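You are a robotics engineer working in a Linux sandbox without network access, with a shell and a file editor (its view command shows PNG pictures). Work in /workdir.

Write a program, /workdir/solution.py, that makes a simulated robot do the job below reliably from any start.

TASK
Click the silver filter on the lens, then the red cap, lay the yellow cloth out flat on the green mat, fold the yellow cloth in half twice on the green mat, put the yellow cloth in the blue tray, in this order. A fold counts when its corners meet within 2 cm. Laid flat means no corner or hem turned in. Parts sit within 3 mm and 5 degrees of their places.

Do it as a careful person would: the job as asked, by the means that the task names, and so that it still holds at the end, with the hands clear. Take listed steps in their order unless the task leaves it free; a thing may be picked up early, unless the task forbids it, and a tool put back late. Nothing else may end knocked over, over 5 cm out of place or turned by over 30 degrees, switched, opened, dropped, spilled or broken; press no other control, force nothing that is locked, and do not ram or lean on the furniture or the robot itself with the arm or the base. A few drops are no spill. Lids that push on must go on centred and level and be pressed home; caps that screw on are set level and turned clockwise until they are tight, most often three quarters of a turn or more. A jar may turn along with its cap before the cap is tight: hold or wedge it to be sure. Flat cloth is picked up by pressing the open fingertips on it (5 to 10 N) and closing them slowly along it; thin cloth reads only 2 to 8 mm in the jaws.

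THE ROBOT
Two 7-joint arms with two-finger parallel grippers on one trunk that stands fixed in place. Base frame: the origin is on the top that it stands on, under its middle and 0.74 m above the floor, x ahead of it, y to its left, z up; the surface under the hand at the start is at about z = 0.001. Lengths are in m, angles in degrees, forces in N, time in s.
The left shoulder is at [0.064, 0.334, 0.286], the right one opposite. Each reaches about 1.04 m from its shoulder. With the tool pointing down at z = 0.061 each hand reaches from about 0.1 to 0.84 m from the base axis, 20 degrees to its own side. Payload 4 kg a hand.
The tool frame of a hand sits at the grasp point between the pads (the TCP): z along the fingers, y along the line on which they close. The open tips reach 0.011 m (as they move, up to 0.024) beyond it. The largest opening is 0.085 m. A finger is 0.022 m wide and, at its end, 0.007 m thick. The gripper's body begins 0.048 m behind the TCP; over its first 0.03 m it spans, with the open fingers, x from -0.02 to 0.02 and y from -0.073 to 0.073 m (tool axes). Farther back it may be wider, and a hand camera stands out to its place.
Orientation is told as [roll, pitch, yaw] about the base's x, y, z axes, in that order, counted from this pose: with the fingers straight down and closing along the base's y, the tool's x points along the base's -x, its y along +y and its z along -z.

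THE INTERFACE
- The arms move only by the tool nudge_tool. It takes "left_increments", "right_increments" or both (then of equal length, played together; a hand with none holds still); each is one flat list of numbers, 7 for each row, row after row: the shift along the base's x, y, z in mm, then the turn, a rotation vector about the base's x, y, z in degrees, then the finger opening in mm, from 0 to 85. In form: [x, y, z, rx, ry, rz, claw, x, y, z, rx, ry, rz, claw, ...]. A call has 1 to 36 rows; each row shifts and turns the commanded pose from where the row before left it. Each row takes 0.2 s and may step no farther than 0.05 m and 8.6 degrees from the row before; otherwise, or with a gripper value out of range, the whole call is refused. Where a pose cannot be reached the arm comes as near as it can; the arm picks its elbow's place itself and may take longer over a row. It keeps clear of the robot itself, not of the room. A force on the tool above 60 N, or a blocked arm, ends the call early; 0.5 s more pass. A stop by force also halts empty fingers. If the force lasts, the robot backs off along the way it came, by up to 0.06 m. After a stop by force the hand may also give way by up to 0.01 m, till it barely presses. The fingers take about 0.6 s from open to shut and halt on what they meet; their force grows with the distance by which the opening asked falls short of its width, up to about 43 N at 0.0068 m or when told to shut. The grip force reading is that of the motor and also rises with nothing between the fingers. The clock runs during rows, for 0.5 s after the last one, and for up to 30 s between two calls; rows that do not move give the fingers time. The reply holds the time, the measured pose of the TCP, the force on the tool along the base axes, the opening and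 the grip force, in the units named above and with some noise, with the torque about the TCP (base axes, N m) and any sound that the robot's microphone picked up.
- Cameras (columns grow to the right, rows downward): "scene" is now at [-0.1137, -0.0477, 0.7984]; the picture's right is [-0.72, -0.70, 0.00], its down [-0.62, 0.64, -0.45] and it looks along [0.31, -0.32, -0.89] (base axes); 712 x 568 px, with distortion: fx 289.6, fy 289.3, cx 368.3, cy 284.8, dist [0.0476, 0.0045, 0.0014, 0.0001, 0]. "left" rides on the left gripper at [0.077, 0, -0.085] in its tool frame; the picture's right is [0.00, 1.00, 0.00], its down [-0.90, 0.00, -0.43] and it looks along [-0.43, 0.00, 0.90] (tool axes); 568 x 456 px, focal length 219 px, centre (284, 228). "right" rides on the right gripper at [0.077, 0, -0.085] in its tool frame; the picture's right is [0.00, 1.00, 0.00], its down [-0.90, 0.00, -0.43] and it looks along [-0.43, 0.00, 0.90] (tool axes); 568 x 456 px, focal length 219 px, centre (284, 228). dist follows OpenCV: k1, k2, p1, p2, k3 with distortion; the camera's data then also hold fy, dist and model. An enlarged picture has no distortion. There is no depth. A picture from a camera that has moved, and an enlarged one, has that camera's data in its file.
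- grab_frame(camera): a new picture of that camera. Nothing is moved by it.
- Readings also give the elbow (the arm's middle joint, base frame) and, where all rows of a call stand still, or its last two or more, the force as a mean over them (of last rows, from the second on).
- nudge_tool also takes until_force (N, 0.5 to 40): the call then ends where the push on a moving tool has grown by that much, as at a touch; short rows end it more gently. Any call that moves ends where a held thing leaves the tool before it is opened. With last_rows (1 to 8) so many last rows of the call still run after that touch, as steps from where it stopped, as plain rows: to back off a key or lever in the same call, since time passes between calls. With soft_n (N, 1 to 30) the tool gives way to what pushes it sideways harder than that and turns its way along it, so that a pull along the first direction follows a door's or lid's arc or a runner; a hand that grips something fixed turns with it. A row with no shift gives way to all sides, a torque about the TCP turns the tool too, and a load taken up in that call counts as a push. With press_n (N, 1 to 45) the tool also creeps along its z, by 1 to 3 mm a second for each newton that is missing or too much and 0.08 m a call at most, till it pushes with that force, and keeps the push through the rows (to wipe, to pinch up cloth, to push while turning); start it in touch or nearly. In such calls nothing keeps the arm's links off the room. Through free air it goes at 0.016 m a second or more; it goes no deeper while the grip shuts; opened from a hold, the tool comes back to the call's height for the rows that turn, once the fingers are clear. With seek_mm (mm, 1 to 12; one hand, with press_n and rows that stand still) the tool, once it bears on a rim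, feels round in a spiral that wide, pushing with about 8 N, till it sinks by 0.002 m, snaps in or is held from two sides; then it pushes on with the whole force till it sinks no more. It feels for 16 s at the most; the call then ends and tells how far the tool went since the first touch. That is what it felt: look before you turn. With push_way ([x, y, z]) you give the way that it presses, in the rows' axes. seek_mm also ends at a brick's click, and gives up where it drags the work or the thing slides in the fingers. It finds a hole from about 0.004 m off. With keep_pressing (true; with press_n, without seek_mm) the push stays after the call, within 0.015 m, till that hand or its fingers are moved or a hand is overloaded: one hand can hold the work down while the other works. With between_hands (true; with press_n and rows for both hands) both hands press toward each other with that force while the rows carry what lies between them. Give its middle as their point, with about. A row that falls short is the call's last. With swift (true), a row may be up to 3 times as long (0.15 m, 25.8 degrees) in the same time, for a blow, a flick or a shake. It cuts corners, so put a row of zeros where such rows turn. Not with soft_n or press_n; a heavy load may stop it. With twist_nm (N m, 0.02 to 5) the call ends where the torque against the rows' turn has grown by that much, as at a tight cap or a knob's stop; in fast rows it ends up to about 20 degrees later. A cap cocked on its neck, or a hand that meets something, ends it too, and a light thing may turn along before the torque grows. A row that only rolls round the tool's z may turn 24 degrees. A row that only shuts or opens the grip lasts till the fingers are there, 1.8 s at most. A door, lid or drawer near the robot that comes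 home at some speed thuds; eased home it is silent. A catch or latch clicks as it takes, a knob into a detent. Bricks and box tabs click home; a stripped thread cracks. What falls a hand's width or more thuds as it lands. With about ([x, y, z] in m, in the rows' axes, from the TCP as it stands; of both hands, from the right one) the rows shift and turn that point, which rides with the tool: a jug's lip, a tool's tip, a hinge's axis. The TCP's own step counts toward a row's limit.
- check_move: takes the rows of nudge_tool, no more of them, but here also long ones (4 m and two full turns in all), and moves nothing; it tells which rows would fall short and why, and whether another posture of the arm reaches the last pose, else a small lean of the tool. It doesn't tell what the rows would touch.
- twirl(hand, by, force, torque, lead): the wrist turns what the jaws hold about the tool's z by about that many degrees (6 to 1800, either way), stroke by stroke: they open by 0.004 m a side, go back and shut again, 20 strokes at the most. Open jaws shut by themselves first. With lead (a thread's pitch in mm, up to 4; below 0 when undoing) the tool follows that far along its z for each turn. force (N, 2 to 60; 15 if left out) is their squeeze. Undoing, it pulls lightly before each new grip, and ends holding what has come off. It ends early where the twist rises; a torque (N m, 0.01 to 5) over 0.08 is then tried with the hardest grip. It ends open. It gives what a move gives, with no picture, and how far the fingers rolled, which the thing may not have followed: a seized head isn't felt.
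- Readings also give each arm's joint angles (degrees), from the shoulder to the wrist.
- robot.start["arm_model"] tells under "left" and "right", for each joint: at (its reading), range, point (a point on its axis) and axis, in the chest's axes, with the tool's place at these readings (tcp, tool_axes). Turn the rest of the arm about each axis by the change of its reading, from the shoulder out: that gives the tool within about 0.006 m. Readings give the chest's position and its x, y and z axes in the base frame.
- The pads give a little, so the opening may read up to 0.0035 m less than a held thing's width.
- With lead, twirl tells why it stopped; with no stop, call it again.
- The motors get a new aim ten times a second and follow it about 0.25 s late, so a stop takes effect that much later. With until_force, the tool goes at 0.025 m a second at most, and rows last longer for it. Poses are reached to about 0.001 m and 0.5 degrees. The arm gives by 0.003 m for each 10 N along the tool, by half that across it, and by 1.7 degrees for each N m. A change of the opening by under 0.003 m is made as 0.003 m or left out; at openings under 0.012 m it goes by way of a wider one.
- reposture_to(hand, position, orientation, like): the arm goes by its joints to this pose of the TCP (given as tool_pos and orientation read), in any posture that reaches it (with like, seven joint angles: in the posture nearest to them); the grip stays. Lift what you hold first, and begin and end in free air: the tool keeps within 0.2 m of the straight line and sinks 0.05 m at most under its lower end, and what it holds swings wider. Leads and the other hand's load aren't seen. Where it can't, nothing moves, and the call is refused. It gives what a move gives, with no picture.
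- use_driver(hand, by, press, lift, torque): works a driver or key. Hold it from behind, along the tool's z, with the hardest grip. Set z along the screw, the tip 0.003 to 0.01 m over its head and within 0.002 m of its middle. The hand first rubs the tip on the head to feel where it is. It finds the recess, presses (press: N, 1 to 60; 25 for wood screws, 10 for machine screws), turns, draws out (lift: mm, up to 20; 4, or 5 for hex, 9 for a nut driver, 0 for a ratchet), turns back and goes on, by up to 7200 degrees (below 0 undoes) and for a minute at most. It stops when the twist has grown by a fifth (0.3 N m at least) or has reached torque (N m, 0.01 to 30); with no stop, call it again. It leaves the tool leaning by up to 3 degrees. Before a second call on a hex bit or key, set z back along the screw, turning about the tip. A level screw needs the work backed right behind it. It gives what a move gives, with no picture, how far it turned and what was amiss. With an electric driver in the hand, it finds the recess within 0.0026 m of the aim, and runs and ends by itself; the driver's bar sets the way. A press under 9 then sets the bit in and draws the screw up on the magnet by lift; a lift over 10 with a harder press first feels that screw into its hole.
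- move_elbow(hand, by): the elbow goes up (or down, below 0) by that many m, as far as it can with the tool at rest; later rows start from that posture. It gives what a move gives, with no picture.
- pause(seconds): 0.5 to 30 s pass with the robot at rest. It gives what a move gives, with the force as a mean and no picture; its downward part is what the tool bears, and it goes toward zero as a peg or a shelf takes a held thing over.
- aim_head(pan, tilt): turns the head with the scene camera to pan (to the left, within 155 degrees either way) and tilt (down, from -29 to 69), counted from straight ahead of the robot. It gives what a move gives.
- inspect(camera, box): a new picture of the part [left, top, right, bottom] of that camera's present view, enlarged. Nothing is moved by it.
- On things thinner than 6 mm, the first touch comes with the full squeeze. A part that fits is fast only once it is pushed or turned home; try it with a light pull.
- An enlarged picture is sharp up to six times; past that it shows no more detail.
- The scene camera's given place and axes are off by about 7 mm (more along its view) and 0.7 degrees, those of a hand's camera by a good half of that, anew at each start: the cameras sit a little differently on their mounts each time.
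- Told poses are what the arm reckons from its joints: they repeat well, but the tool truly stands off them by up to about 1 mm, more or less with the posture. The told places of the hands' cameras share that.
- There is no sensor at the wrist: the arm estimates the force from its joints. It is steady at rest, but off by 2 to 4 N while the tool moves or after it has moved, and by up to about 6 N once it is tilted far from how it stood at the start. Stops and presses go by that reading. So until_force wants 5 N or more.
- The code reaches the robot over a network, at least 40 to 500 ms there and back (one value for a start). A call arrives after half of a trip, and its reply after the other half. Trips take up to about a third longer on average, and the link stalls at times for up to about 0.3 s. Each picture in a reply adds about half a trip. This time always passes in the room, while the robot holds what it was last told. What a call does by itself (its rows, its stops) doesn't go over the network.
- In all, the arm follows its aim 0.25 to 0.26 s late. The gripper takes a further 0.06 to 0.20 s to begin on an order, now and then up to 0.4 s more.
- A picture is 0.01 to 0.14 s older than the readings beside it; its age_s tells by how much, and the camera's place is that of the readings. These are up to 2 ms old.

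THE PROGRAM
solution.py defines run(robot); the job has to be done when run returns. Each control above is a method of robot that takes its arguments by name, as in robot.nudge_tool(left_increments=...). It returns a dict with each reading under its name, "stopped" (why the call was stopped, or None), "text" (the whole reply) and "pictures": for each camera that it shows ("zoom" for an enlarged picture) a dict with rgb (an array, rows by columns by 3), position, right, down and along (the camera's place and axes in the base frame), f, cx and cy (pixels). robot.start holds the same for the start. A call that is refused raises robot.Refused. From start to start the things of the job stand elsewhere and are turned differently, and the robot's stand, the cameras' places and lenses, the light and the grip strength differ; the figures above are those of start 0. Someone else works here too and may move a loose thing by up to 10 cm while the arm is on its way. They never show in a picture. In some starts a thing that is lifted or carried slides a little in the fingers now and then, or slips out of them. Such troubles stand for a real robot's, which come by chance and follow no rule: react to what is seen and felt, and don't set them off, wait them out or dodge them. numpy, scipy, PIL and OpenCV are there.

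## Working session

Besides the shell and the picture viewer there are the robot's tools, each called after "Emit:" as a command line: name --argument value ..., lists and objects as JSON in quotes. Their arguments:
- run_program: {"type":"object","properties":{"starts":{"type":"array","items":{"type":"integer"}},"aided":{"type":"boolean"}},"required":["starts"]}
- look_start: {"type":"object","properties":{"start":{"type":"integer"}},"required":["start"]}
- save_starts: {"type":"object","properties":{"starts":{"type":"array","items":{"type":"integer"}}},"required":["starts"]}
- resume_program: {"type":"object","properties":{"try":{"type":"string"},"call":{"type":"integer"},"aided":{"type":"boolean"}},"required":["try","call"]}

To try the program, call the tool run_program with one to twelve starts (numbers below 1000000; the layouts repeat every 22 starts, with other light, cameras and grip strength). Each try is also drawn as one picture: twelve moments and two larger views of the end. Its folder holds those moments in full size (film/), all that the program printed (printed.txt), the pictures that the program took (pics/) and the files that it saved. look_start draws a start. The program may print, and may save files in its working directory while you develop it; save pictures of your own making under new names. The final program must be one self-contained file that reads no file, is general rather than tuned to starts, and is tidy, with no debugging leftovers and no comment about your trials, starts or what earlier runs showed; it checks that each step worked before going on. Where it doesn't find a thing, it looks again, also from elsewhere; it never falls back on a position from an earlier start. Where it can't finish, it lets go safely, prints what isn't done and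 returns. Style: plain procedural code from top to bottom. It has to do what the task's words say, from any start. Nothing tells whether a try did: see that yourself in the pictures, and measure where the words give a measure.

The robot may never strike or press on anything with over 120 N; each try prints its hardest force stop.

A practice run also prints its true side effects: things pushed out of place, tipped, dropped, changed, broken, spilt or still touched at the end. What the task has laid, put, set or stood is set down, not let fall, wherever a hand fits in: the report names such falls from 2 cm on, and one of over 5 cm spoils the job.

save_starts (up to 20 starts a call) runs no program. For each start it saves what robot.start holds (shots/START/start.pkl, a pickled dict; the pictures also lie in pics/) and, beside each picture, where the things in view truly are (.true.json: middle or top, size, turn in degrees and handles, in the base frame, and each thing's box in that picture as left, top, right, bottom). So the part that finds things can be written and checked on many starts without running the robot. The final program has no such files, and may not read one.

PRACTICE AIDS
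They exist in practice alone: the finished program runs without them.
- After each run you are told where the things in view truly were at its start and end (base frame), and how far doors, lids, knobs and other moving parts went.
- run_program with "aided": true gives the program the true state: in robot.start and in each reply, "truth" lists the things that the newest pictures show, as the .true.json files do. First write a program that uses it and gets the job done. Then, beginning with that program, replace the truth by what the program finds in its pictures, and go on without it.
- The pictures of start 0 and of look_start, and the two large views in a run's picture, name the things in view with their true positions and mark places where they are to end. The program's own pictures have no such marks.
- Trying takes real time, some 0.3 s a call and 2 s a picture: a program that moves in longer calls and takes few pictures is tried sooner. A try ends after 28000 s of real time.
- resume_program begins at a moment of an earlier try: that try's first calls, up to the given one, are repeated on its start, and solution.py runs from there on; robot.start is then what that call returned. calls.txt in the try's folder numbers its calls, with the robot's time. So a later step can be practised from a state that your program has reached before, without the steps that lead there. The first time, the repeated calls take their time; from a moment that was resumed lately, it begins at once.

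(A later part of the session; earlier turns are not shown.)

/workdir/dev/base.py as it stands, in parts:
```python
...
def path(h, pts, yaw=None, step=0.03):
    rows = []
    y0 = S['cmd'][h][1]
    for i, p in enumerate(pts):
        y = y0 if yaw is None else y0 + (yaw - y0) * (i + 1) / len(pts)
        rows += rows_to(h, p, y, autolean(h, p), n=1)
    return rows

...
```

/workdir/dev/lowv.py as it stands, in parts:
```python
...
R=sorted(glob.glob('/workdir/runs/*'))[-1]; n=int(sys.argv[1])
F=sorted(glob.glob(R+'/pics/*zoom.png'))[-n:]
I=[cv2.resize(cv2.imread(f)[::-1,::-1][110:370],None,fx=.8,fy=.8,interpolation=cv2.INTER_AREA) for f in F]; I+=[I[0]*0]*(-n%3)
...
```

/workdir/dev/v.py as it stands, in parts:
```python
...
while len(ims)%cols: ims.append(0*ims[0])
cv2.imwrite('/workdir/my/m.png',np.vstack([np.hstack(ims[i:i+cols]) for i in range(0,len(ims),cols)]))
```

Emit:
run_program --starts '[0,1,2,4,6,8,10,11,12,15,17,21]' --aided true

```text
start 0: the program ran to its end; ended at 738 s after 259 calls; force stops 1, the hardest at 64 N; side effects: none; picture: runs/112_start0/film.png
truly, at the start (base frame, m): zoom lens middle [0.356, -0.072, 0.033], turned 12.0 degrees; silver filter middle [0.258, -0.094, 0.011], turned -125.0 degrees; red cap middle [0.036, -0.14, 0.008], turned 4.0 degrees; yellow cloth middle [0.236, -0.431, 0.012], its own corners [[0.076, -0.447, 0.014], [0.157, -0.63, 0.003], [0.346, -0.377, 0.003], [0.374, -0.277, 0.01]], 43% lying open; green mat top [0.228, -0.43, 0.002], turned 90.0 degrees; lens tray top [0.14, -0.83, 0.004], turned -93.0 degrees; dust blower middle [0.568, -0.37, 0.063], turned 90.0 degrees; white stock carton middle [0.558, -0.6, 0.038], turned -84.0 degrees; dusting brush middle [0.548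, -0.481, 0.004], turned -65.0 degrees; white stock carton middle [0.57, -0.678, 0.038], turned -93.0 degrees; white stock carton middle [0.563, -0.24, 0.03], turned -86.0 degrees; white stock carton middle [0.558, -0.756, 0.038], turned -88.0 degrees
truly, at the end (base frame, m): zoom lens middle [0.358, -0.062, 0.033], turned 9.0 degrees; silver filter middle [0.258, -0.094, 0.011], turned -125.0 degrees; red cap middle [0.036, -0.14, 0.008], turned 4.0 degrees; yellow cloth middle [0.306, -0.518, 0.017], its own corners [[0.405, -0.632, 0.006], [0.294, -0.347, 0.004], [0.307, -0.385, 0.003], [0.354, -0.634, 0.003]], 25% lying open; green mat top [0.228, -0.43, 0.002], turned 90.0 degrees; lens tray top [0.14, -0.83, 0.004], turned -93.0 degrees; wiring chart middle [0.517, 0.315, 0.133], turned -90.0 degrees; white stock carton middle [0.558, -0.6, 0.038], turned -84.0 degrees; white stock carton middle [0.57, -0.678, 0.038], turned -93.0 degrees; white stock carton middle [0.558, -0.756, 0.038], turned -88.0 degrees; blue tray middle [0.14, -0.83, 0.014], turned -93.0 degrees; dusting brush middle [0.548, -0.481, 0.004], turned -65.0 degrees; blue patch plug middle [0.138, 0.095, 0.008], turned -25.0 degrees; white stock carton middle [0.57, -0.834, 0.038], turned -99.0 degrees; green patch plug middle [0.103, 0.12, 0.008], turned -25.0 degrees

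start 1: the program ran to its end; ended at 713 s after 233 calls; force stops 0; side effects: none; picture: runs/112_start1/film.png
truly, at the start (base frame, m): zoom lens middle [0.279, -0.128, 0.033], turned 11.0 degrees; silver filter middle [0.104, -0.129, 0.011], turned -93.0 degrees; red cap middle [0.191, -0.051, 0.007], turned -89.0 degrees; yellow cloth middle [0.192, -0.42, 0.012], its own corners [[0.036, -0.458, 0.015], [0.142, -0.629, 0.003], [0.293, -0.351, 0.003], [0.306, -0.248, 0.01]], 43% lying open; green mat top [0.228, -0.43, 0.002], turned 90.0 degrees; lens tray top [0.116, -0.829, 0.004], turned -92.0 degrees; white stock carton middle [0.563, -0.24, 0.03], turned -86.0 degrees; dust blower middle [0.568, -0.37, 0.063], turned 90.0 degrees; white stock carton middle [0.558, -0.6, 0.038], turned -84.0 degrees; dusting brush middle [0.549, -0.481, 0.004], turned -65.0 degrees; wiring chart middle [0.517, 0.315, 0.133], turned -90.0 degrees; white stock carton middle [0.57, -0.678, 0.038], turned -93.0 degrees
truly, at the end (base frame, m): zoom lens middle [0.279, -0.128, 0.033], turned 11.0 degrees; silver filter middle [0.104, -0.129, 0.011], turned -93.0 degrees; red cap middle [0.191, -0.051, 0.007], turned -89.0 degrees; yellow cloth middle [0.316, -0.526, 0.017], its own corners [[0.291, -0.403, 0.003], [0.323, -0.432, 0.003], [0.299, -0.611, 0.003], [0.257, -0.556, 0.003]], 24% lying open; green mat top [0.228, -0.43, 0.002], turned 90.0 degrees; lens tray top [0.116, -0.829, 0.004], turned -92.0 degrees; wiring chart middle [0.517, 0.315, 0.133], turned -90.0 degrees; dust blower middle [0.568, -0.37, 0.063], turned 90.0 degrees; dusting brush middle [0.549, -0.481, 0.004], turned -65.0 degrees; white stock carton middle [0.558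, -0.6, 0.038], turned -84.0 degrees; blue patch plug middle [0.138, 0.095, 0.008], turned -25.0 degrees; white stock carton middle [0.563, -0.24, 0.03], turned -86.0 degrees; green patch plug middle [0.103, 0.12, 0.008], turned -25.0 degrees

start 2: the program ran to its end; ended at 365 s after 137 calls; force stops 0; side effects: none; picture: runs/112_start2/film.png
truly, at the start (base frame, m): zoom lens middle [0.224, -0.127, 0.033], turned 80.0 degrees; silver filter middle [0.352, -0.07, 0.011], turned 91.0 degrees; red cap middle [0.133, -0.03, 0.007], turned -67.0 degrees; yellow cloth middle [0.205, -0.415, 0.012], its own corners [[0.057, -0.475, 0.016], [0.184, -0.629, 0.003], [0.297, -0.334, 0.003], [0.296, -0.23, 0.011]], 43% lying open; green mat top [0.228, -0.43, 0.002], turned 90.0 degrees; lens tray top [0.195, -0.834, 0.004], turned -86.0 degrees; white stock carton middle [0.558, -0.6, 0.038], turned -84.0 degrees; white stock carton middle [0.57, -0.678, 0.038], turned -93.0 degrees; white stock carton middle [0.558, -0.756, 0.038], turned -88.0 degrees; dusting brush middle [0.548, -0.481, 0.004], turned -65.0 degrees; white stock carton middle [0.57, -0.834, 0.038], turned -99.0 degrees; dust blower middle [0.568, -0.37, 0.063], turned 90.0 degrees; white stock carton middle [0.563, -0.24, 0.03], turned -86.0 degrees
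truly, at the end (base frame, m): zoom lens middle [0.224, -0.127, 0.033], turned 80.0 degrees; silver filter middle [0.352, -0.07, 0.011], turned 91.0 degrees; red cap middle [0.133, -0.03, 0.007], turned -67.0 degrees; yellow cloth middle [0.388, -0.386, 0.005], its own corners [[0.466, -0.565, 0.003], [0.474, -0.561, 0.003], [0.476, -0.216, 0.008], [0.471, -0.215, 0.003]], 50% lying open; green mat top [0.228, -0.43, 0.002], turned 90.0 degrees; lens tray top [0.195, -0.834, 0.004], turned -86.0 degrees; wiring chart middle [0.517, 0.315, 0.133], turned -90.0 degrees; dust blower middle [0.568, -0.37, 0.063], turned 90.0 degrees; dusting brush middle [0.548, -0.481, 0.004], turned -65.0 degrees; white stock carton middle [0.558, -0.6, 0.038], turned -84.0 degrees; blue patch plug middle [0.138, 0.095, 0.008], turned -25.0 degrees; white stock carton middle [0.563, -0.24, 0.03], turned -86.0 degrees; green patch plug middle [0.103, 0.12, 0.008], turned -25.0 degrees

start 4: the program ran to its end; ended at 679 s after 243 calls; force stops 0; side effects: none; picture: runs/112_start4/film.png
truly, at the start (base frame, m): zoom lens middle [0.031, -0.12, 0.033], turned -42.0 degrees; silver filter middle [0.328, -0.086, 0.011], turned -64.0 degrees; red cap middle [0.101, -0.037, 0.007], turned -78.0 degrees; yellow cloth middle [0.281, -0.451, 0.012], its own corners [[0.162, -0.557, 0.015], [0.334, -0.659, 0.003], [0.341, -0.345, 0.003], [0.305, -0.246, 0.011]], 42% lying open; green mat top [0.228, -0.43, 0.002], turned 90.0 degrees; lens tray top [0.108, -0.834, 0.004], turned -89.0 degrees; white stock carton middle [0.558, -0.6, 0.038], turned -84.0 degrees; dust blower middle [0.568, -0.37, 0.063], turned 90.0 degrees; dusting brush middle [0.548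, -0.481, 0.004], turned -65.0 degrees; white stock carton middle [0.57, -0.678, 0.038], turned -93.0 degrees; white stock carton middle [0.563, -0.24, 0.03], turned -86.0 degrees; white stock carton middle [0.558, -0.756, 0.038], turned -88.0 degrees; wiring chart middle [0.517, 0.315, 0.133], turned -90.0 degrees
truly, at the end (base frame, m): zoom lens middle [0.031, -0.12, 0.033], turned -42.0 degrees; silver filter middle [0.328, -0.086, 0.011], turned -64.0 degrees; red cap middle [0.101, -0.037, 0.007], turned -78.0 degrees; yellow cloth middle [0.372, -0.284, 0.007], its own corners [[0.463, -0.36, 0.005], [0.459, -0.374, 0.013], [0.463, -0.362, 0.016], [0.456, -0.361, 0.003]], 27% lying open; green mat top [0.228, -0.43, 0.002], turned 90.0 degrees; lens tray top [0.108, -0.834, 0.004], turned -89.0 degrees; wiring chart middle [0.517, 0.315, 0.133], turned -90.0 degrees; dust blower middle [0.568, -0.37, 0.063], turned 90.0 degrees; dusting brush middle [0.548, -0.481, 0.004], turned -65.0 degrees; white stock carton middle [0.558, -0.6, 0.038], turned -84.0 degrees; white stock carton middle [0.563, -0.24, 0.03], turned -86.0 degrees; blue patch plug middle [0.138, 0.095, 0.008], turned -25.0 degrees; green patch plug middle [0.103, 0.12, 0.008], turned -25.0 degrees

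start 6: the program ran to its end; ended at 471 s after 162 calls; force stops 0; side effects: none; picture: runs/112_start6/film.png
truly, at the start (base frame, m): zoom lens middle [0.15, -0.025, 0.033], turned -154.0 degrees; silver filter middle [0.165, -0.125, 0.011], turned -53.0 degrees; red cap middle [0.01, -0.111, 0.007], turned 166.0 degrees; yellow cloth middle [0.193, -0.4, 0.012], its own corners [[0.049, -0.47, 0.015], [0.188, -0.614, 0.003], [0.277, -0.311, 0.003], [0.269, -0.208, 0.011]], 43% lying open; green mat top [0.228, -0.43, 0.002], turned 90.0 degrees; lens tray top [0.104, -0.839, 0.004], turned -91.0 degrees; white stock carton middle [0.558, -0.6, 0.038], turned -84.0 degrees; dusting brush middle [0.549, -0.481, 0.004], turned -65.0 degrees; white stock carton middle [0.57, -0.678, 0.038], turned -93.0 degrees; dust blower middle [0.568, -0.37, 0.063], turned 90.0 degrees; white stock carton middle [0.558, -0.756, 0.038], turned -88.0 degrees; white stock carton middle [0.563, -0.24, 0.03], turned -86.0 degrees; white stock carton middle [0.57, -0.834, 0.038], turned -99.0 degrees
truly, at the end (base frame, m): zoom lens middle [0.15, -0.025, 0.033], turned -154.0 degrees; silver filter middle [0.165, -0.125, 0.011], turned -53.0 degrees; red cap middle [0.01, -0.111, 0.007], turned 166.0 degrees; yellow cloth middle [0.102, -0.828, 0.009], its own corners [[0.028, -0.913, 0.005], [0.036, -0.913, 0.007], [0.019, -0.926, 0.005], [0.026, -0.925, 0.015]], 28% lying open; green mat top [0.228, -0.43, 0.002], turned 90.0 degrees; lens tray top [0.104, -0.839, 0.004], turned -91.0 degrees; wiring chart middle [0.517, 0.315, 0.133], turned -90.0 degrees; blue tray middle [0.104, -0.839, 0.014], turned -91.0 degrees; white stock carton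 middle [0.558, -0.756, 0.038], turned -88.0 degrees; blue patch plug middle [0.138, 0.095, 0.008], turned -25.0 degrees; white stock carton middle [0.57, -0.678, 0.038], turned -93.0 degrees; white stock carton middle [0.558, -0.6, 0.038], turned -84.0 degrees; green patch plug middle [0.103, 0.12, 0.008], turned -25.0 degrees

start 8: the program ran to its end; ended at 637 s after 237 calls; force stops 0; side effects: none; picture: runs/112_start8/film.png
truly, at the start (base frame, m): zoom lens middle [0.32, -0.108, 0.033], turned 14.0 degrees; silver filter middle [0.175, -0.077, 0.011], turned -94.0 degrees; red cap middle [0.033, -0.103, 0.007], turned -178.0 degrees; yellow cloth middle [0.241, -0.431, 0.012], its own corners [[0.087, -0.478, 0.015], [0.202, -0.643, 0.003], [0.339, -0.359, 0.003], [0.346, -0.254, 0.01]], 43% lying open; green mat top [0.228, -0.43, 0.002], turned 90.0 degrees; lens tray top [0.244, -0.833, 0.004], turned -88.0 degrees; dust blower middle [0.568, -0.37, 0.063], turned 90.0 degrees; dusting brush middle [0.549, -0.481, 0.004], turned -65.0 degrees; white stock carton middle [0.558, -0.6, 0.038], turned -84.0 degrees; white stock carton middle [0.563, -0.24, 0.03], turned -86.0 degrees; white stock carton middle [0.57, -0.678, 0.038], turned -93.0 degrees
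truly, at the end (base frame, m): zoom lens middle [0.32, -0.108, 0.033], turned 14.0 degrees; silver filter middle [0.175, -0.077, 0.011], turned -94.0 degrees; red cap middle [0.033, -0.103, 0.007], turned -178.0 degrees; yellow cloth middle [0.381, -0.293, 0.007], its own corners [[0.471, -0.382, 0.003], [0.466, -0.385, 0.017], [0.461, -0.374, 0.019], [0.451, -0.38, 0.003]], 26% lying open; green mat top [0.228, -0.43, 0.002], turned 90.0 degrees; lens tray top [0.244, -0.833, 0.004], turned -88.0 degrees; wiring chart middle [0.517, 0.315, 0.133], turned -90.0 degrees; dust blower middle [0.568, -0.37, 0.063], turned 90.0 degrees; dusting brush middle [0.549, -0.481, 0.004], turned -65.0 degrees; white stock carton middle [0.558, -0.6, 0.038], turned -84.0 degrees; white stock carton middle [0.563, -0.24, 0.03], turned -86.0 degrees; blue patch plug middle [0.138, 0.095, 0.008], turned -25.0 degrees; green patch plug middle [0.103, 0.12, 0.008], turned -25.0 degrees

start 10: the program ran to its end; ended at 489 s after 164 calls; force stops 0; side effects: none; picture: runs/112_start10/film.png
truly, at the start (base frame, m): zoom lens middle [0.255, -0.07, 0.033], turned -179.0 degrees; silver filter middle [0.011, -0.098, 0.012], turned 156.0 degrees; red cap middle [0.167, 0.002, 0.007], turned 136.0 degrees; yellow cloth middle [0.239, -0.358, 0.012], its own corners [[0.098, -0.435, 0.015], [0.244, -0.572, 0.003], [0.32, -0.267, 0.003], [0.307, -0.163, 0.01]], 43% lying open; green mat top [0.228, -0.38, 0.002], turned 90.0 degrees; lens tray top [0.137, -0.777, 0.004], turned -89.0 degrees; white stock carton middle [0.558, -0.55, 0.038], turned -84.0 degrees; dusting brush middle [0.549, -0.431, 0.004], turned -65.0 degrees; dust blower middle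 [0.568, -0.32, 0.063], turned 90.0 degrees; white stock carton middle [0.57, -0.628, 0.038], turned -93.0 degrees; white stock carton middle [0.558, -0.706, 0.038], turned -88.0 degrees; white stock carton middle [0.563, -0.19, 0.03], turned -86.0 degrees; white stock carton middle [0.57, -0.784, 0.038], turned -99.0 degrees
truly, at the end (base frame, m): zoom lens middle [0.255, -0.07, 0.033], turned -179.0 degrees; silver filter middle [0.011, -0.098, 0.012], turned 156.0 degrees; red cap middle [0.167, 0.002, 0.007], turned 136.0 degrees; yellow cloth middle [0.142, -0.768, 0.009], its own corners [[0.068, -0.856, 0.005], [0.075, -0.857, 0.007], [0.066, -0.87, 0.007], [0.079, -0.868, 0.005]], 27% lying open; green mat top [0.228, -0.38, 0.002], turned 90.0 degrees; lens tray top [0.137, -0.777, 0.004], turned -89.0 degrees; wiring chart middle [0.517, 0.365, 0.133], turned -90.0 degrees; blue tray middle [0.137, -0.777, 0.014], turned -89.0 degrees; blue patch plug middle [0.138, 0.145, 0.008], turned -25.0 degrees; green patch plug middle [0.103, 0.17, 0.008], turned -25.0 degrees; white stock carton middle [0.558, -0.706, 0.038], turned -88.0 degrees; white stock carton middle [0.57, -0.628, 0.038], turned -93.0 degrees; white stock carton middle [0.558, -0.55, 0.038], turned -84.0 degrees

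start 11: the program ran to its end; ended at 345 s after 138 calls; force stops 0; side effects: none; picture: runs/112_start11/film.png
truly, at the start (base frame, m): zoom lens middle [0.29, -0.135, 0.033], turned 160.0 degrees; silver filter middle [0.143, -0.12, 0.011], turned -12.0 degrees; red cap middle [0.167, 0.017, 0.007], turned 60.0 degrees; yellow cloth middle [0.202, -0.45, 0.012], its own corners [[0.063, -0.529, 0.015], [0.211, -0.664, 0.003], [0.282, -0.356, 0.003], [0.266, -0.253, 0.011]], 43% lying open; green mat top [0.228, -0.43, 0.002], turned 90.0 degrees; lens tray top [0.16, -0.837, 0.004], turned -90.0 degrees; white stock carton middle [0.558, -0.6, 0.038], turned -84.0 degrees; white stock carton middle [0.57, -0.678, 0.038], turned -93.0 degrees; dusting brush middle [0.548, -0.481, 0.004], turned -65.0 degrees; dust blower middle [0.568, -0.37, 0.063], turned 90.0 degrees; white stock carton middle [0.558, -0.756, 0.038], turned -88.0 degrees; white stock carton middle [0.563, -0.24, 0.03], turned -86.0 degrees; white stock carton middle [0.57, -0.834, 0.038], turned -99.0 degrees
truly, at the end (base frame, m): zoom lens middle [0.29, -0.135, 0.033], turned 160.0 degrees; silver filter middle [0.143, -0.12, 0.011], turned -12.0 degrees; red cap middle [0.167, 0.017, 0.007], turned 60.0 degrees; yellow cloth middle [0.388, -0.39, 0.005], its own corners [[0.473, -0.567, 0.003], [0.477, -0.566, 0.003], [0.477, -0.218, 0.003], [0.472, -0.219, 0.003]], 51% lying open; green mat top [0.228, -0.43, 0.002], turned 90.0 degrees; lens tray top [0.16, -0.837, 0.004], turned -90.0 degrees; wiring chart middle [0.517, 0.315, 0.133], turned -90.0 degrees; dust blower middle [0.568, -0.37, 0.063], turned 90.0 degrees; dusting brush middle [0.548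, -0.481, 0.004], turned -65.0 degrees; white stock carton middle [0.558, -0.6, 0.038], turned -84.0 degrees; blue patch plug middle [0.138, 0.095, 0.008], turned -25.0 degrees; white stock carton middle [0.563, -0.24, 0.03], turned -86.0 degrees; green patch plug middle [0.103, 0.12, 0.008], turned -25.0 degrees

start 12: the program ran to its end; ended at 469 s after 170 calls; force stops 0; side effects: none; picture: runs/112_start12/film.png
truly, at the start (base frame, m): zoom lens middle [0.211, -0.022, 0.033], turned 90.0 degrees; silver filter middle [0.109, 0.015, 0.011], turned 164.0 degrees; red cap middle [0.03, -0.094, 0.008], turned -167.0 degrees; yellow cloth middle [0.247, -0.365, 0.012], its own corners [[0.101, -0.431, 0.015], [0.237, -0.579, 0.003], [0.334, -0.279, 0.003], [0.328, -0.175, 0.011]], 43% lying open; green mat top [0.228, -0.38, 0.002], turned 90.0 degrees; lens tray top [0.116, -0.776, 0.004], turned -92.0 degrees; white stock carton middle [0.558, -0.55, 0.038], turned -84.0 degrees; white stock carton middle [0.57, -0.628, 0.038], turned -93.0 degrees; white stock carton middle [0.558, -0.706, 0.038], turned -88.0 degrees; white stock carton middle [0.563, -0.19, 0.03], turned -86.0 degrees; dusting brush middle [0.548, -0.431, 0.004], turned -65.0 degrees; dust blower middle [0.568, -0.32, 0.063], turned 90.0 degrees; white stock carton middle [0.57, -0.784, 0.038], turned -99.0 degrees
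truly, at the end (base frame, m): zoom lens middle [0.211, -0.022, 0.033], turned 90.0 degrees; silver filter middle [0.109, 0.015, 0.011], turned 164.0 degrees; red cap middle [0.03, -0.094, 0.008], turned -167.0 degrees; yellow cloth middle [0.118, -0.77, 0.009], its own corners [[0.039, -0.856, 0.005], [0.04, -0.855, 0.007], [0.03, -0.866, 0.011], [0.05, -0.867, 0.006]], 28% lying open; green mat top [0.228, -0.38, 0.002], turned 90.0 degrees; lens tray top [0.116, -0.776, 0.004], turned -92.0 degrees; wiring chart middle [0.517, 0.365, 0.133], turned -90.0 degrees; blue tray middle [0.116, -0.776, 0.014], turned -92.0 degrees; blue patch plug middle [0.138, 0.145, 0.008], turned -25.0 degrees; green patch plug middle [0.103, 0.17, 0.008], turned -25.0 degrees; white stock carton middle [0.558, -0.706, 0.038], turned -88.0 degrees; white stock carton middle [0.57, -0.628, 0.038], turned -93.0 degrees; white stock carton middle [0.558, -0.55, 0.038], turned -84.0 degrees

start 15: the program ran to its end; ended at 636 s after 197 calls; force stops 0; side effects: none; picture: runs/112_start15/film.png
truly, at the start (base frame, m): zoom lens middle [0.247, -0.045, 0.034], turned 142.0 degrees; silver filter middle [0.051, 0.086, 0.011], turned 100.0 degrees; red cap middle [0.146, 0.046, 0.007], turned -160.0 degrees; yellow cloth middle [0.268, -0.36, 0.012], its own corners [[0.114, -0.404, 0.015], [0.227, -0.571, 0.003], [0.367, -0.287, 0.003], [0.376, -0.183, 0.011]], 43% lying open; green mat top [0.228, -0.33, 0.002], turned 90.0 degrees; lens tray top [0.156, -0.736, 0.004], turned -89.0 degrees; white stock carton middle [0.558, -0.5, 0.038], turned -84.0 degrees; white stock carton middle [0.57, -0.578, 0.038], turned -93.0 degrees; white stock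 carton middle [0.563, -0.14, 0.03], turned -86.0 degrees; white stock carton middle [0.558, -0.656, 0.038], turned -88.0 degrees; dust blower middle [0.568, -0.27, 0.063], turned 90.0 degrees; dusting brush middle [0.548, -0.381, 0.004], turned -65.0 degrees; white stock carton middle [0.57, -0.734, 0.038], turned -99.0 degrees
truly, at the end (base frame, m): zoom lens middle [0.247, -0.045, 0.034], turned 142.0 degrees; silver filter middle [0.051, 0.086, 0.011], turned 100.0 degrees; red cap middle [0.146, 0.046, 0.007], turned -160.0 degrees; yellow cloth middle [0.189, -0.381, 0.015], its own corners [[0.234, -0.462, 0.003], [0.243, -0.543, 0.003], [0.266, -0.34, 0.004], [0.152, -0.164, 0.009]], 36% lying open; green mat top [0.228, -0.33, 0.002], turned 90.0 degrees; lens tray top [0.156, -0.736, 0.004], turned -89.0 degrees; wiring chart middle [0.517, 0.415, 0.133], turned -90.0 degrees; white stock carton middle [0.558, -0.5, 0.038], turned -84.0 degrees; dusting brush middle [0.548, -0.381, 0.004], turned -65.0 degrees; blue patch plug middle [0.138, 0.195, 0.008], turned -25.0 degrees; dust blower middle [0.568, -0.27, 0.063], turned 90.0 degrees; green patch plug middle [0.103, 0.22, 0.008], turned -25.0 degrees; white stock carton middle [0.57, -0.578, 0.038], turned -93.0 degrees; yellow patch plug middle [0.068, 0.175, 0.008], turned -25.0 degrees

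start 17: the program ran to its end; ended at 515 s after 162 calls; force stops 0; side effects: none; picture: runs/112_start17/film.png
truly, at the start (base frame, m): zoom lens middle [0.316, -0.112, 0.033], turned -94.0 degrees; silver filter middle [0.22, -0.07, 0.011], turned 57.0 degrees; red cap middle [0.136, -0.069, 0.007], turned -68.0 degrees; yellow cloth middle [0.259, -0.412, 0.012], its own corners [[0.101, -0.443, 0.015], [0.199, -0.618, 0.003], [0.364, -0.349, 0.003], [0.383, -0.247, 0.011]], 43% lying open; green mat top [0.228, -0.43, 0.002], turned 90.0 degrees; lens tray top [0.256, -0.835, 0.004], turned -85.0 degrees; white stock carton middle [0.558, -0.6, 0.038], turned -84.0 degrees; white stock carton middle [0.57, -0.678, 0.038], turned -93.0 degrees; white stock carton middle [0.558, -0.756, 0.038], turned -88.0 degrees; dusting brush middle [0.548, -0.481, 0.004], turned -65.0 degrees; white stock carton middle [0.57, -0.834, 0.038], turned -99.0 degrees; dust blower middle [0.568, -0.37, 0.063], turned 90.0 degrees; blue tray middle [0.256, -0.835, 0.014], turned -85.0 degrees; white stock carton middle [0.563, -0.24, 0.03], turned -86.0 degrees; wiring chart middle [0.517, 0.315, 0.133], turned -90.0 degrees
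truly, at the end (base frame, m): zoom lens middle [0.316, -0.112, 0.033], turned -94.0 degrees; silver filter middle [0.22, -0.07, 0.011], turned 57.0 degrees; red cap middle [0.136, -0.069, 0.007], turned -68.0 degrees; yellow cloth middle [0.254, -0.818, 0.01], its own corners [[0.192, -0.913, 0.006], [0.199, -0.916, 0.006], [0.182, -0.922, 0.007], [0.197, -0.916, 0.021]], 27% lying open; green mat top [0.228, -0.43, 0.002], turned 90.0 degrees; lens tray top [0.256, -0.835, 0.004], turned -85.0 degrees; wiring chart middle [0.517, 0.315, 0.133], turned -90.0 degrees; blue tray middle [0.256, -0.835, 0.014], turned -85.0 degrees; white stock carton middle [0.558, -0.756, 0.038], turned -88.0 degrees; white stock carton middle [0.57, -0.678, 0.038], turned -93.0 degrees; white stock carton middle [0.558, -0.6, 0.038], turned -84.0 degrees; blue patch plug middle [0.138, 0.095, 0.008], turned -25.0 degrees; white stock carton middle [0.57, -0.834, 0.038], turned -99.0 degrees; green patch plug middle [0.103, 0.12, 0.008], turned -25.0 degrees

start 21: the program ran to its end; ended at 713 s after 260 calls; force stops 0; side effects: none; picture: runs/112_start21/film.png
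truly, at the start (base frame, m): zoom lens middle [0.221, -0.414, 0.033], turned -91.0 degrees; silver filter middle [0.351, -0.466, 0.011], turned 24.0 degrees; red cap middle [0.262, -0.517, 0.007], turned 67.0 degrees; yellow cloth middle [0.142, -0.064, 0.012], its own corners [[0.24, 0.064, 0.015], [0.051, 0.131, 0.003], [0.105, -0.181, 0.003], [0.16, -0.269, 0.011]], 43% lying open; green mat top [0.172, -0.07, 0.002], turned -90.0 degrees; lens tray top [0.306, 0.344, 0.004], turned 88.0 degrees; red patch plug middle [0.402, -0.585, 0.008], turned 155.0 degrees; white patch plug middle [0.367, -0.63, 0.008], turned 155.0 degrees; yellow patch plug middle [0.332, -0.575, 0.008], turned 155.0 degrees; green patch plug middle [0.297, -0.62, 0.008], turned 155.0 degrees; blue patch plug middle [0.262, -0.595, 0.008], turned 155.0 degrees
truly, at the end (base frame, m): zoom lens middle [0.221, -0.414, 0.033], turned -91.0 degrees; silver filter middle [0.351, -0.466, 0.011], turned 24.0 degrees; red cap middle [0.262, -0.517, 0.007], turned 67.0 degrees; yellow cloth middle [0.329, -0.067, 0.008], its own corners [[0.425, 0.017, 0.007], [0.414, 0.031, 0.009], [0.277, -0.081, 0.009], [0.403, 0.026, 0.003]], 26% lying open; green mat top [0.172, -0.07, 0.002], turned -90.0 degrees; lens tray top [0.306, 0.344, 0.004], turned 88.0 degrees; blue tray middle [0.306, 0.344, 0.014], turned 88.0 degrees
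```

```bash
cd /workdir; python3 dev/lg.py 112 | sed 's/{TROUBLE [0-9]* the /{/g' | cut -c1-620; python3 dev/fs.py 112 2
```

```text
0| #24:0.44 Dff #46:0.73 Dhf #72:0.85 L #95:1.00 Dhh #117:1.01 Dhhml #158:0.48<15/15> F!491.2['stoppedinrow11(righthand):theforceonthetoolpasseditslimitat64N(thereadingsarefroma {miss ['right'] [44, 228]} !{2 (right ): held thing left tool} #209:0.25<97/99> {rejected} I {blue tray is not in view } #238:0.40 Uf :0.25<305/305> {LIMIT} end<305/305>
1| #24:0.43 Dff !{3 (right ): held thing left tool} {cloth has slipped from the fingers } #42:0.42 Dhf #64:0.79 Dhf #88:0.71 L #110:1.00 Dhh #138:0.51<13/17> F #185:0.28<24/36> {rejected} I {blue tray is not in view } #214:0.35 Uh :0.25<208/208> {LIMIT} end<208/208>
2| #24:0.44 Dff #46:0.84 L #68:1.02 Dhh !{18 (left ): held thing left tool} #96:0.52<8/8> {cloth's corners are out of reach } #104:0.52<8/8> {cloth's corners are out of reach } #112:0.52<8/8> {cloth's corners are out of reach } #120:0.51<8/8> {cloth's corners are out of reach } #128:0.52<8/8> {cloth's corners are out of reach } :0.52<8/8> {LIMIT} end<8/8>
4| #24:0.42 DffmrmrmrTROUBLE130thefingersdidnotcatchthecloth[([0.2,-0. #51:0.41 Dhf #73:0.67 Dhf #99:0.88 L #123:0.96 Dhh #145:0.90 L #167:1.00 Dhh !{17 (right ): held thing left tool} #195:0.50<6/7> F :0.27<14/16> {LIMIT} end<14/16>
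6| #24:0.42 Dff #46:0.76 L #69:1.00 Dhh #98:0.51<3/3> F #146:0.27<18/23> I {1 lies_in_tray True} end<21/21>
8| #24:0.43 Dff #46:0.72 Dhh #68:0.96 Dhf #90:0.80 Dffmr #116:0.77 L #138:1.00 Dhh #160:1.01 Dhh #189:0.51<22/22> F!553.0['righthandoutofreach,approachedasfarasthearmcan:row2(row2:thearmwouldmeettheotherar {[53, 38]} :0.26<20/21> {LIMIT} end<20/21>
10| #24:0.43 Dff #50:0.82 L #72:1.01 Dhh #100:0.51<6/6> F #148:0.27<14/14> I {1 lies_in_tray True} end<16/16>
11| #24:0.42 Dff #48:0.83 L #69:0.98 Dhh #97:0.51<5/5> {cloth's corners are out of reach } #105:0.51<5/5> {cloth's corners are out of reach } #113:0.51<5/5> {cloth's corners are out of reach } #121:0.51<5/5> {cloth's corners are out of reach } #129:0.51<5/5> {cloth's corners are out of reach } :0.51<5/5> {LIMIT} end<5/5>
12| #24:0.43 Dffmr #54:0.81 L #78:0.98 Dhh #106:0.51<3/3> F #154:0.27<32/32> I {1 lies_in_tray True} end<20/20>
15| #24:0.43 Dffmrmr !{13 (right ): held thing left tool} {cloth has slipped from the fingers } #53:0.31<398/398> Dhf #74:0.33 Uh #92:0.34 Dff #113:0.36 Dhf #135:0.34 Dff #157:0.24<318/318> Uf #174:0.29<376/376> Dff :0.35 {LIMIT} end<>
17| #24:0.43 Dffmr #50:0.85 L #71:1.01 Dhh !{20 (left ): held thing left tool} #99:0.51<6/6> F #146:0.27<20/20> I {1 lies_in_tray True} end<18/21>
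21| #25:0.45 Dffml #53:0.81 Dhh!198.3['lefthandoutofreach,approachedasfarasthearmcan:row1(row1:joint4atitsend(1isatthes {miss ['right', 'left']    ! 201.1 ['left hand out of reach, approached as far as the arm can: row 5 } !{left  out of reach, approached as far as arm can: row 1 (row 1: joint 4 at its end (1 is} {miss ['right', 'left']    ! 208.2 ['left hand out of reach, approached as far as the arm can: row 5 } {[27, 32]} !{left forearm leant on something, up to 63 N', 'hardest press of base, trunk or arm so fa} {cloth has slipped from the fingers } !{left forearm leant on something, up to 9 N', 'hardest press
0  hand -13 seen 40,-166 | l 0,0,3 -13,-26,10 -72,-35,20 37,-19,4 | r 0,0,3 15,-21,6 -69,-33,17 38,-18,3 | s -4,15,11 75,-40,28 50,-25,17 38,-18,3 
1  hand -55 seen -2,-160 | l -1,6,7 0,0,3 -51,-9,13 -55,-11,31 | r -2,12,11 0,0,3 -39,-8,29 7,-8,6 | s 1,7,8 1,-2,3 -6,1,30 10,-14,3 
4  hand -55 seen -1,-163 | l -5,0,17 -55,-2,16 -53,1,11 0,0,3 | r -1,5,7 -39,6,31 -54,7,8 0,0,3 | s 0,8,5 13,3,13 1,7,16 0,1,3 
6  hand -55 seen 0,-173 | l 0,0,4 -3,0,5 -61,2,11 -56,-9,13 | r 0,0,3 -3,0,5 -37,3,28 -31,-8,17 | s 0,2,3 -2,3,4 13,9,5 -3,7,20 
8  hand -57 seen -2,-179 | l 0,0,3 -56,-3,14 -55,-7,12 0,-18,3 | r 2,0,3 -14,-9,38 -56,-12,15 0,-18,3 | s 0,1,3 4,-3,17 -6,-9,19 0,-19,3 
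10 hand -58 seen -1,-171 | l 0,0,3 -5,-1,5 -59,2,13 -59,-9,12 | r 0,0,3 -4,-1,5 -46,5,18 -60,-7,12 | s -1,2,3 -6,1,5 4,7,6 -9,8,9 
12 hand -56 seen 0,-175 | l 0,0,3 -1,-1,5 -59,1,17 -56,-3,15 | r 0,0,3 -2,0,5 -42,1,18 -62,-5,14 | s 0,0,3 -2,0,5 11,0,6 -19,9,9 
17 hand -58 seen -3,-168 | l 0,0,3 -3,4,3 -55,8,14 -58,-8,12 | r 0,0,3 -3,5,3 -42,5,23 -62,-10,10 | s 0,0,3 -3,6,3 15,1,7 -4,-4,10 
21 hand -55 seen 0,-151 | l -7,9,6 -58,4,30 -152,-112,20 0,0,3 | r -8,10,6 2,0,17 -153,-113,18 0,0,3 | s -10,21,7 3,11,9 -102,-130,9 0,0,3 
```

```bash
cd /workdir; ls -t dev/q*.py | tr '\n' ' '; echo; for d in $(ls runs | sed 's/_start.*//' | sort -n | uniq | tail -62); do f=$(ls -d runs/${d}_* | head -1); n=$(ls -d runs/${d}_* | wc -l); echo "$d x$n $(grep -hE 'stroke\(\[|landing \+|release' $f/solution.py | grep -vE 'def |tcs|abreast\(landing \+ ahead' | tr -s ' ' | tr '\n' ';' | cut -c1-250)"; done | uniq -f2
```

```text
dev/q38.py dev/q37.py dev/q36.py dev/q35.py dev/q34.py dev/q33.py dev/q22.py dev/q32.py dev/q31.py dev/q30.py dev/q29.py dev/q28.py dev/q27.py dev/q26.py dev/q25.py dev/q24.py dev/q23.py dev/q21.py dev/q20.py dev/q19.py dev/q18.py dev/q17.py dev/q16.py dev/q15.py dev/q14.py dev/q3.py dev/q13.py dev/q12.py dev/q11.py dev/q8.py dev/q10.py dev/q9.py dev/q6.py dev/q7.py dev/q5.py dev/q4.py dev/q2.py dev/q1.py 
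051 x1 
063 x1  guide([go(landing + ahead * way, z, width)], 0.009);
064 x1 
065 x1  guide([go(landing + ahead * way, z, width)], 0.009);
066 x1 
076 x1  guide(stroke(half, [(landing + 4, 6, 12), (landing + 12, 6, 24), (hem + 6, 5, 24), (hem + 11, 1, 24), (hem + 11, 30, 24)]), 0.009);
090 x1  guide(stroke(half, [(landing + 4, 6, 12), (landing + 12, 6, 24), (hem + 6, 5, 24), (hem + 11, 1, 24), (hem + 11, 30, 24)]), 0.009); guide(stroke(half, [(landing + 4, 6, 12), (landing + 12, 6, 24)]), 0.009); shot('open'); guide(stroke(half, [(landing
091 x1  guide(stroke(half, [(landing + 4, 6, 12), (landing + 12, 6, 24), (hem + 6, 5, 24), (hem + 11, 1, 24), (hem + 11, 30, 24)]), 0.009); guide(stroke(half, [(landing + 4, 6, 12), (landing + 12, 6, 24), (landing + 25, 6, 30), (landing + 25, 50, 30)]), 0.0
095 x1  carry(stroke([(-100, 107), (0, 7)])); guide(stroke([(4, 6, 12), (12, 6, 24), (25, 6, 30), (25, 50, 30)]), 0.009);
096 x1  carry(stroke([(-100, 107), (0, 7)])); guide(stroke([(4, 6, 12), (12, 6, 24), (25, 6, 30), (25, 50, 30)]), 0.009); print(mm(corner)); look('released');
099 x1  carry(stroke([(-100, 107), (0, 7)])); guide(stroke([(4, 7, 12), (14, 14, 24), (26, 28, 30), (30, 50, 30)]), 0.009); print(mm(corner)); look('released');
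100 x1  carry(stroke([(-100, 107), (0, 7)])); guide(stroke([(4, 7, 12), (14, 14, 24), (26, 28, 30), (30, 50, 30)]), 0.009);
102 x12  landing += [0, 0.008 * np.sign(bench['tray'][1] - bench['lane'])]; carry(stroke([(-100, 107), (0, 7)])); guide(stroke([(4, 7, 12), (14, 14, 24), (26, 28, 30), (30, 50, 30)]), 0.009);
104 x10  landing += [0, 0.008 * np.sign(bench['tray'][1] - bench['lane'])]; carry(stroke([(-100, 107), (0, 7)])); guide(stroke([(4, 7, 12), (14, 14, 24), (26, 28, 30), (30, 50, 30)]), 0.009); guide(stroke(half, [(landing + 4, 6, 12), (landing + 12, 6, 24), (
105 x12  carry(stroke([(-100, 107), (0, 7)])); guide(stroke([(4, 7, 12), (14, 14, 24), (26, 28, 30), (30, 50, 30)]), 0.009);
107 x1  carry(stroke([(-100, 107), (0, 7)])); guide(stroke([(4, 7, 12), (14, 14, 24), (26, 28, 30), (30, 50, 30)]), 0.009); let_go(dict.fromkeys(HANDS, -way)); rel('released'); shots(2, ends);
108 x12  carry(stroke([(-75, 100), (-15, 30), (0, 16), (0, RELEASE)])); guide(stroke([(12, 35, 6)] * 3 + [(12, 16, 6), (12, 3, 6), (12, 3, 6), (12, 40, 6)]), 0.006); carry(stroke([(0, 7)])); guide(stroke([(4, 7, 12), (14, 14, 24), (26, 28, 30), (30, 50, 30)]
111 x1  carry(stroke([(0, 7)])); guide(stroke([(4, 7, 12), (14, 16, 24), (30, 30, 30), (50, 42, 30), (55, 70, 30)]), 0.009); if n == 'fold': rel('released'); [picture(h, [*L['ends'][h], 0], 2) for h in HANDS];
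112 x12  carry(stroke([(-75, 100), (-15, 30), (0, 16)])); guide(stroke([(12, 35, 6)] * 3 + [(12, 16, 6), (12, 3, 6), (12, 3, 6), (12, 40, 6)]), 0.006); carry(stroke([(0, 7)])); guide(stroke([(4, 7, 12), (14, 16, 24), (30, 30, 30), (50, 42, 30), (55, 70, 30)]
```

```bash
cd /workdir; cat > dev/t11.py <<'EOF'
# t11.py RUN scale starts.. : the four zooms round the second fold's release
import sys,glob,cv2,numpy as np,os,re
run,s=sys.argv[1],float(sys.argv[2]); rows=[]
for st in sys.argv[3:]:
    R='/workdir/runs/%s_start%s'%(run,st)
    fs=sorted(f for f in glob.glob(R+'/pics/*zoom.png'))
    ims=[]
    for f in fs[-4:]:
        v=cv2.resize(cv2.imread(f),(int(568*s),int(456*s)),interpolation=cv2.INTER_AREA); cv2.putText(v,st+' '+os.path.basename(f)[:-4],(3,14),0,0.45,(255,255,255)); ims.append(v)
    rows.append(np.hstack(ims))
cv2.imwrite('/workdir/my/m.png',np.vstack(rows))
EOF
python3 dev/t11.py 112 0.6 6 10 12 17
```

```text
(no output)
```

View /workdir/my/m.png

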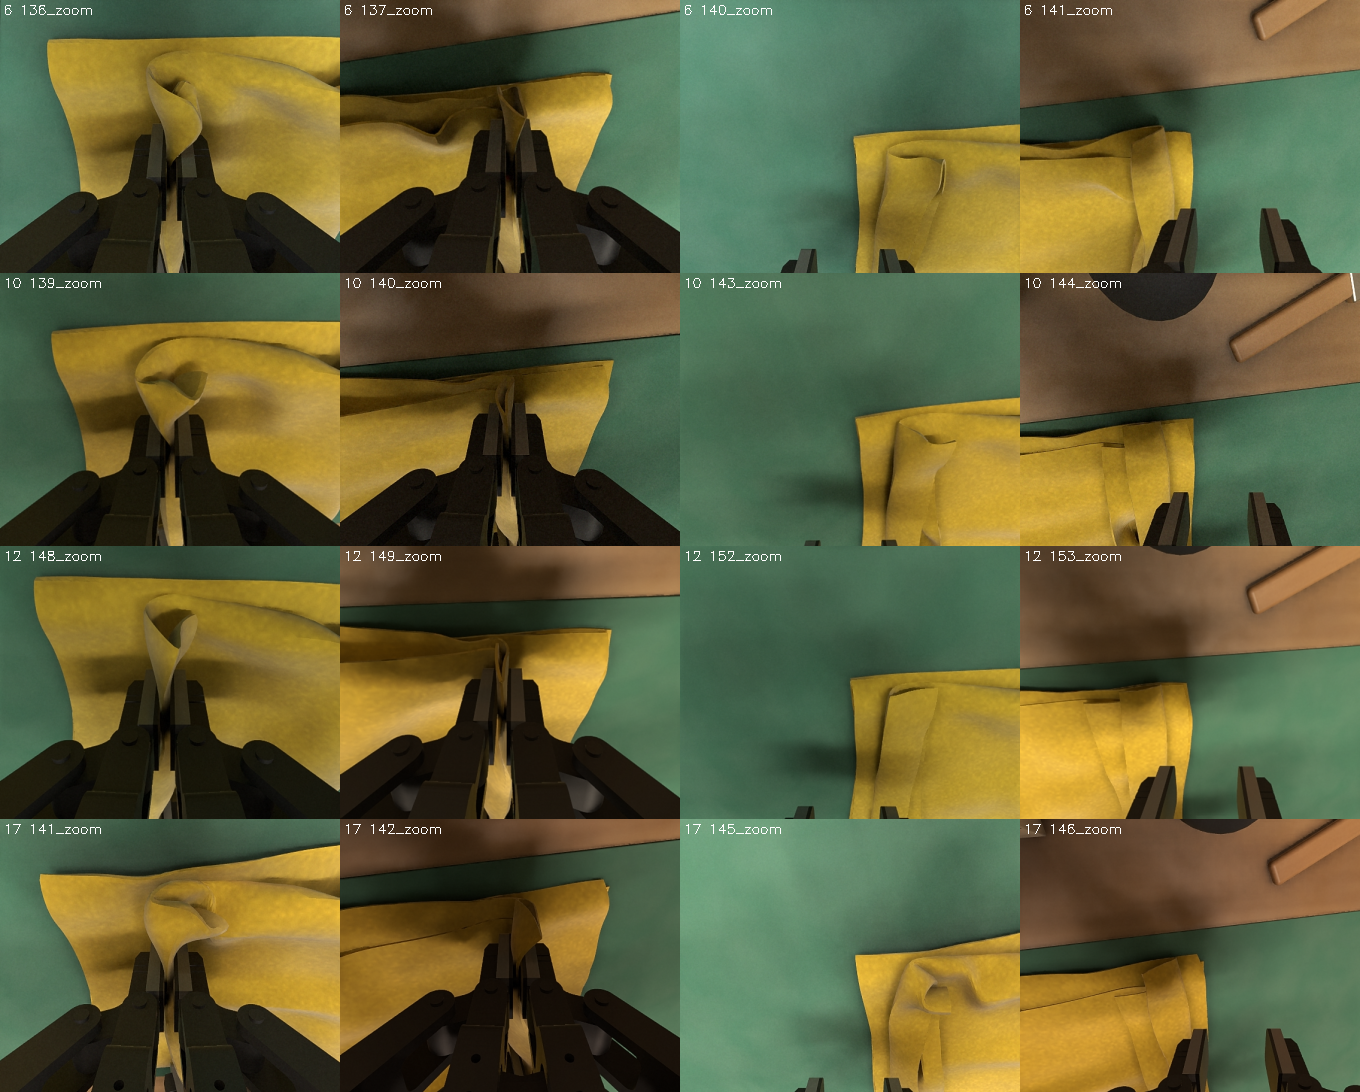

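```bash
cd /workdir; grep -n -A12 "#117" runs/112_start0/log.txt | cut -c1-330; echo; grep -n -A3 "#96" runs/112_start2/log.txt | cut -c1-250; grep "fold \[" runs/112_start*/log.txt | cut -c1-120; sed -n '/#53/,$p' runs/112_start21/log.txt | grep -v "^   ! [0-9.]* \['hardest" | cut -c1-300 | head -30
```

```text
9:  362 see_cloth #117 (a1.015,[347,331,351,349],(0.97,[[478,-544,3],[459,-233,9],[130,-189,5],[139,-536,17]]))
10-    draw_open [(451,-518,91,0,0),(449,-243,91,0,0)] hh miss ['left'] [20, 41]
11-  TRUE landed [[444,-526,17],[451,-197,13],[455,-202,9],[457,-515,3]] 0.44
12-  HANDS [[436,-502],[441,-217],[459,-516],[466,-206],[1000,-23]]
13-  TRUE released [[458,-517,4],[459,-191,3],[455,-200,7],[457,-515,3]] 0.46
14-  463 see_cloth #158 (a0.486,[171,340,170,361],(0.46,[[462,-517,3],[460,-185,3],[454,-199,5],[458,-514,3]]))
15-    fold [(345,-234,359,6,0),(444,-238,179,-3,0)]     ! 491.2 ['stopped in row 11 (right hand): the force on the tool passed its limit at 64 N (the readings are from after the stop); the commanded pose is now the measured one']
16-miss ['right'] [44, 228]
17-  TRUE landed [[442,-297,3],[414,-287,10],[398,-229,20],[427,-337,4]] 0.2
18-  HANDS [[310,-299],[408,-286],[282,-357],[428,-339],[120,-993]]
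19-  TRUE released [[442,-297,3],[423,-315,6],[400,-232,17],[428,-337,3]] 0.21
20-   ! 570.2 ['stopped in row 2 (right hand): the held thing left the tool; the commanded pose is now the measured one']
21-  590 see_cloth #209 (a0.258,[152,169,133,180],(0.25,[[457,-291,11],[411,-377,28],[423,-350,17],[428,-337,3]]))

11:  290 see_cloth #96 (a0.520,[174,348,168,365],(0.5,[[466,-565,3],[474,-561,3],[476,-216,8],[471,-215,3]]))
12-  TROUBLE 290 the cloth's corners are out of reach [([0.3,-0.442,0.301,90,0,-20],0.0852,0.0),([0.33,0.28,0.33,90,0,0],0.006,0.0)]
13-  305 see_cloth #104 (a0.520,[174,347,169,365],(0.5,[[466,-565,3],[474,-561,3],[476,-216,8],[471,-215,3]]))
14-  TROUBLE 305 the cloth's corners are out of reach [([0.3,-0.443,0.3,90,0,-20],0.0852,0.1),([0.33,0.28,0.33,90,0,0],0.0399,0.0)]
runs/112_start0/log.txt:    fold [(345,-234,359,6,0),(444,-238,179,-3,0)]     ! 491.2 ['stopped in row 11 (right hand): 
runs/112_start1/log.txt:    fold [(327,-233,363,6,0),(423,-236,183,-3,0)]  [41, 99]
runs/112_start10/log.txt:    fold [(347,-211,359,12,0),(453,-220,179,0,0)]  [38, 38]
runs/112_start12/log.txt:    fold [(338,-212,360,6,0),(444,-220,180,-6,0)]  [41, 48]
runs/112_start17/log.txt:    fold [(351,-250,360,6,0),(448,-255,180,3,0)]  [48, 40]
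runs/112_start21/log.txt:    fold [(392,-104,186,-12,-1),(290,-117,6,12,1)]     ! 626.4 ['hardest press of base, trunk o
runs/112_start4/log.txt:    fold [(338,-245,360,6,0),(440,-249,180,3,0)]  [45, 45]
runs/112_start6/log.txt:    fold [(343,-248,359,6,0),(449,-257,179,6,0)]  [41, 52]
runs/112_start8/log.txt:    fold [(342,-258,359,6,0),(443,-265,179,6,0)]     ! 553.0 ['right hand out of reach, approach
  175 see_cloth #53 (a0.819,[212,299,352,329],(0.79,[[94,147,12],[437,75,6],[268,-183,3],[123,-192,17]]))
    draw_open [(400,58,162,0,0),(118,117,178,-12,1)] hh    ! 198.3 ['left hand out of reach, approached as far as the arm can: row 1 (row 1: joint 4 at its end (1 is at the shoulder); short by 0.001 m and 0.0 degrees)']
miss ['right', 'left']    ! 201.1 ['left hand out of reach, approached as far as the arm can: row 5 (row 5: joint 4 at its end (1 is at the shoulder); short by 0.004 m and 0.0 degrees)']
   ! 205.1 ['left hand out of reach, approached as far as the arm can: row 1 (row 1: joint 4 at its end (1 is at the shoulder); short by 0.001 m and 0.0 degrees)']
miss ['right', 'left']    ! 208.2 ['left hand out of reach, approached as far as the arm can: row 5 (row 5: joint 4 at its end (1 is at the shoulder); short by 0.004 m and 0.0 degrees)']
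[27, 32]
   ! 224.1 ['the left forearm leant on something, up to 63 N', 'hardest press of base, trunk or arm so far: 59 N', 'stopped in row 28 (left hand): the arm was blocked (forearm on something outside); the commande
  TROUBLE 224 the cloth has slipped from the fingers [([0.357,-0.149,0.256,90,0,0],0.0027,34.2),([0.351,0.134,0.253,89,-1,0],0.0032,33.9)]
   ! 229.8 ['the left forearm leant on something, up to 9 N', 'hardest press of base, trunk or arm so far: 59 N']
  267 see_cloth #84 (a0.681,[235,352,236,345],(0.66,[[119,159,9],[152,-187,6],[291,-204,3],[258,146,3]]))
    lay_out [(317,-176,272,0,0),(300,120,91,0,0)]     ! 285.0 ['hardest press of base, trunk or arm so far: 59 N']
  TROUBLE 285 the cloth has been moved [([0.317,-0.176,0.072,272,0,0],0.048,0.0),([0.301,0.12,0.072,92,0,0],0.048,0.0)]
  308 see_cloth #100 (a0.682,[235,351,236,346],(0.66,[[119,159,9],[152,-187,6],[291,-204,3],[258,146,3]]))
    lay_out [(317,-175,271,0,0),(300,121,92,0,0)]     ! 326.0 ['hardest press of base, trunk or arm so far: 59 N']
[27, 40]
  377 see_cloth #124 (a0.795,[282,345,264,357],(0.77,[[160,199,5],[136,-156,18],[358,-187,3],[345,171,3]]))
    draw_open [(383,-153,267,0,0),(386,139,85,0,0)] hh    ! 394.3 ['hardest press of base, trunk or arm so far: 59 N']
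[65, 45]
  447 see_cloth #148 (a0.666,[232,354,219,357],(0.63,[[315,200,3],[333,-155,3],[122,-184,4],[156,166,5]]))
    lay_out [(304,-128,273,0,0),(289,169,95,0,0)]     ! 464.1 ['hardest press of base, trunk or arm so far: 59 N']
[32, 27]
  513 see_cloth #171 (a1.012,[342,352,338,358],(0.98,[[412,170,7],[415,-180,4],[74,-196,3],[70,163,3]]))
    draw_open [(382,-154,271,0,0),(376,142,91,0,0)] hh    ! 529.6 ['hardest press of base, trunk or arm so far: 59 N']
[40, 105]
  TRUE landed [[358,173,29],[403,-163,17],[418,-164,12],[381,192,3]] 0.49
  HANDS [[397,-137],[361,154],[425,-167],[382,190],[993,120]]
  TRUE released [[372,185,11],[414,-163,7],[420,-164,7],[381,192,3]] 0.5
  612 see_cloth #209 (a0.510,[172,356,159,358],(0.5,[[371,187,5],[422,-161,6],[421,-164,5],[381,192,3]]))
    fold [(392,-104,186,-12,-1),(290,-117,6,12,1)]     ! 626.4 ['hardest press of base, trunk or arm so far: 59 N']
[107, 95]
```

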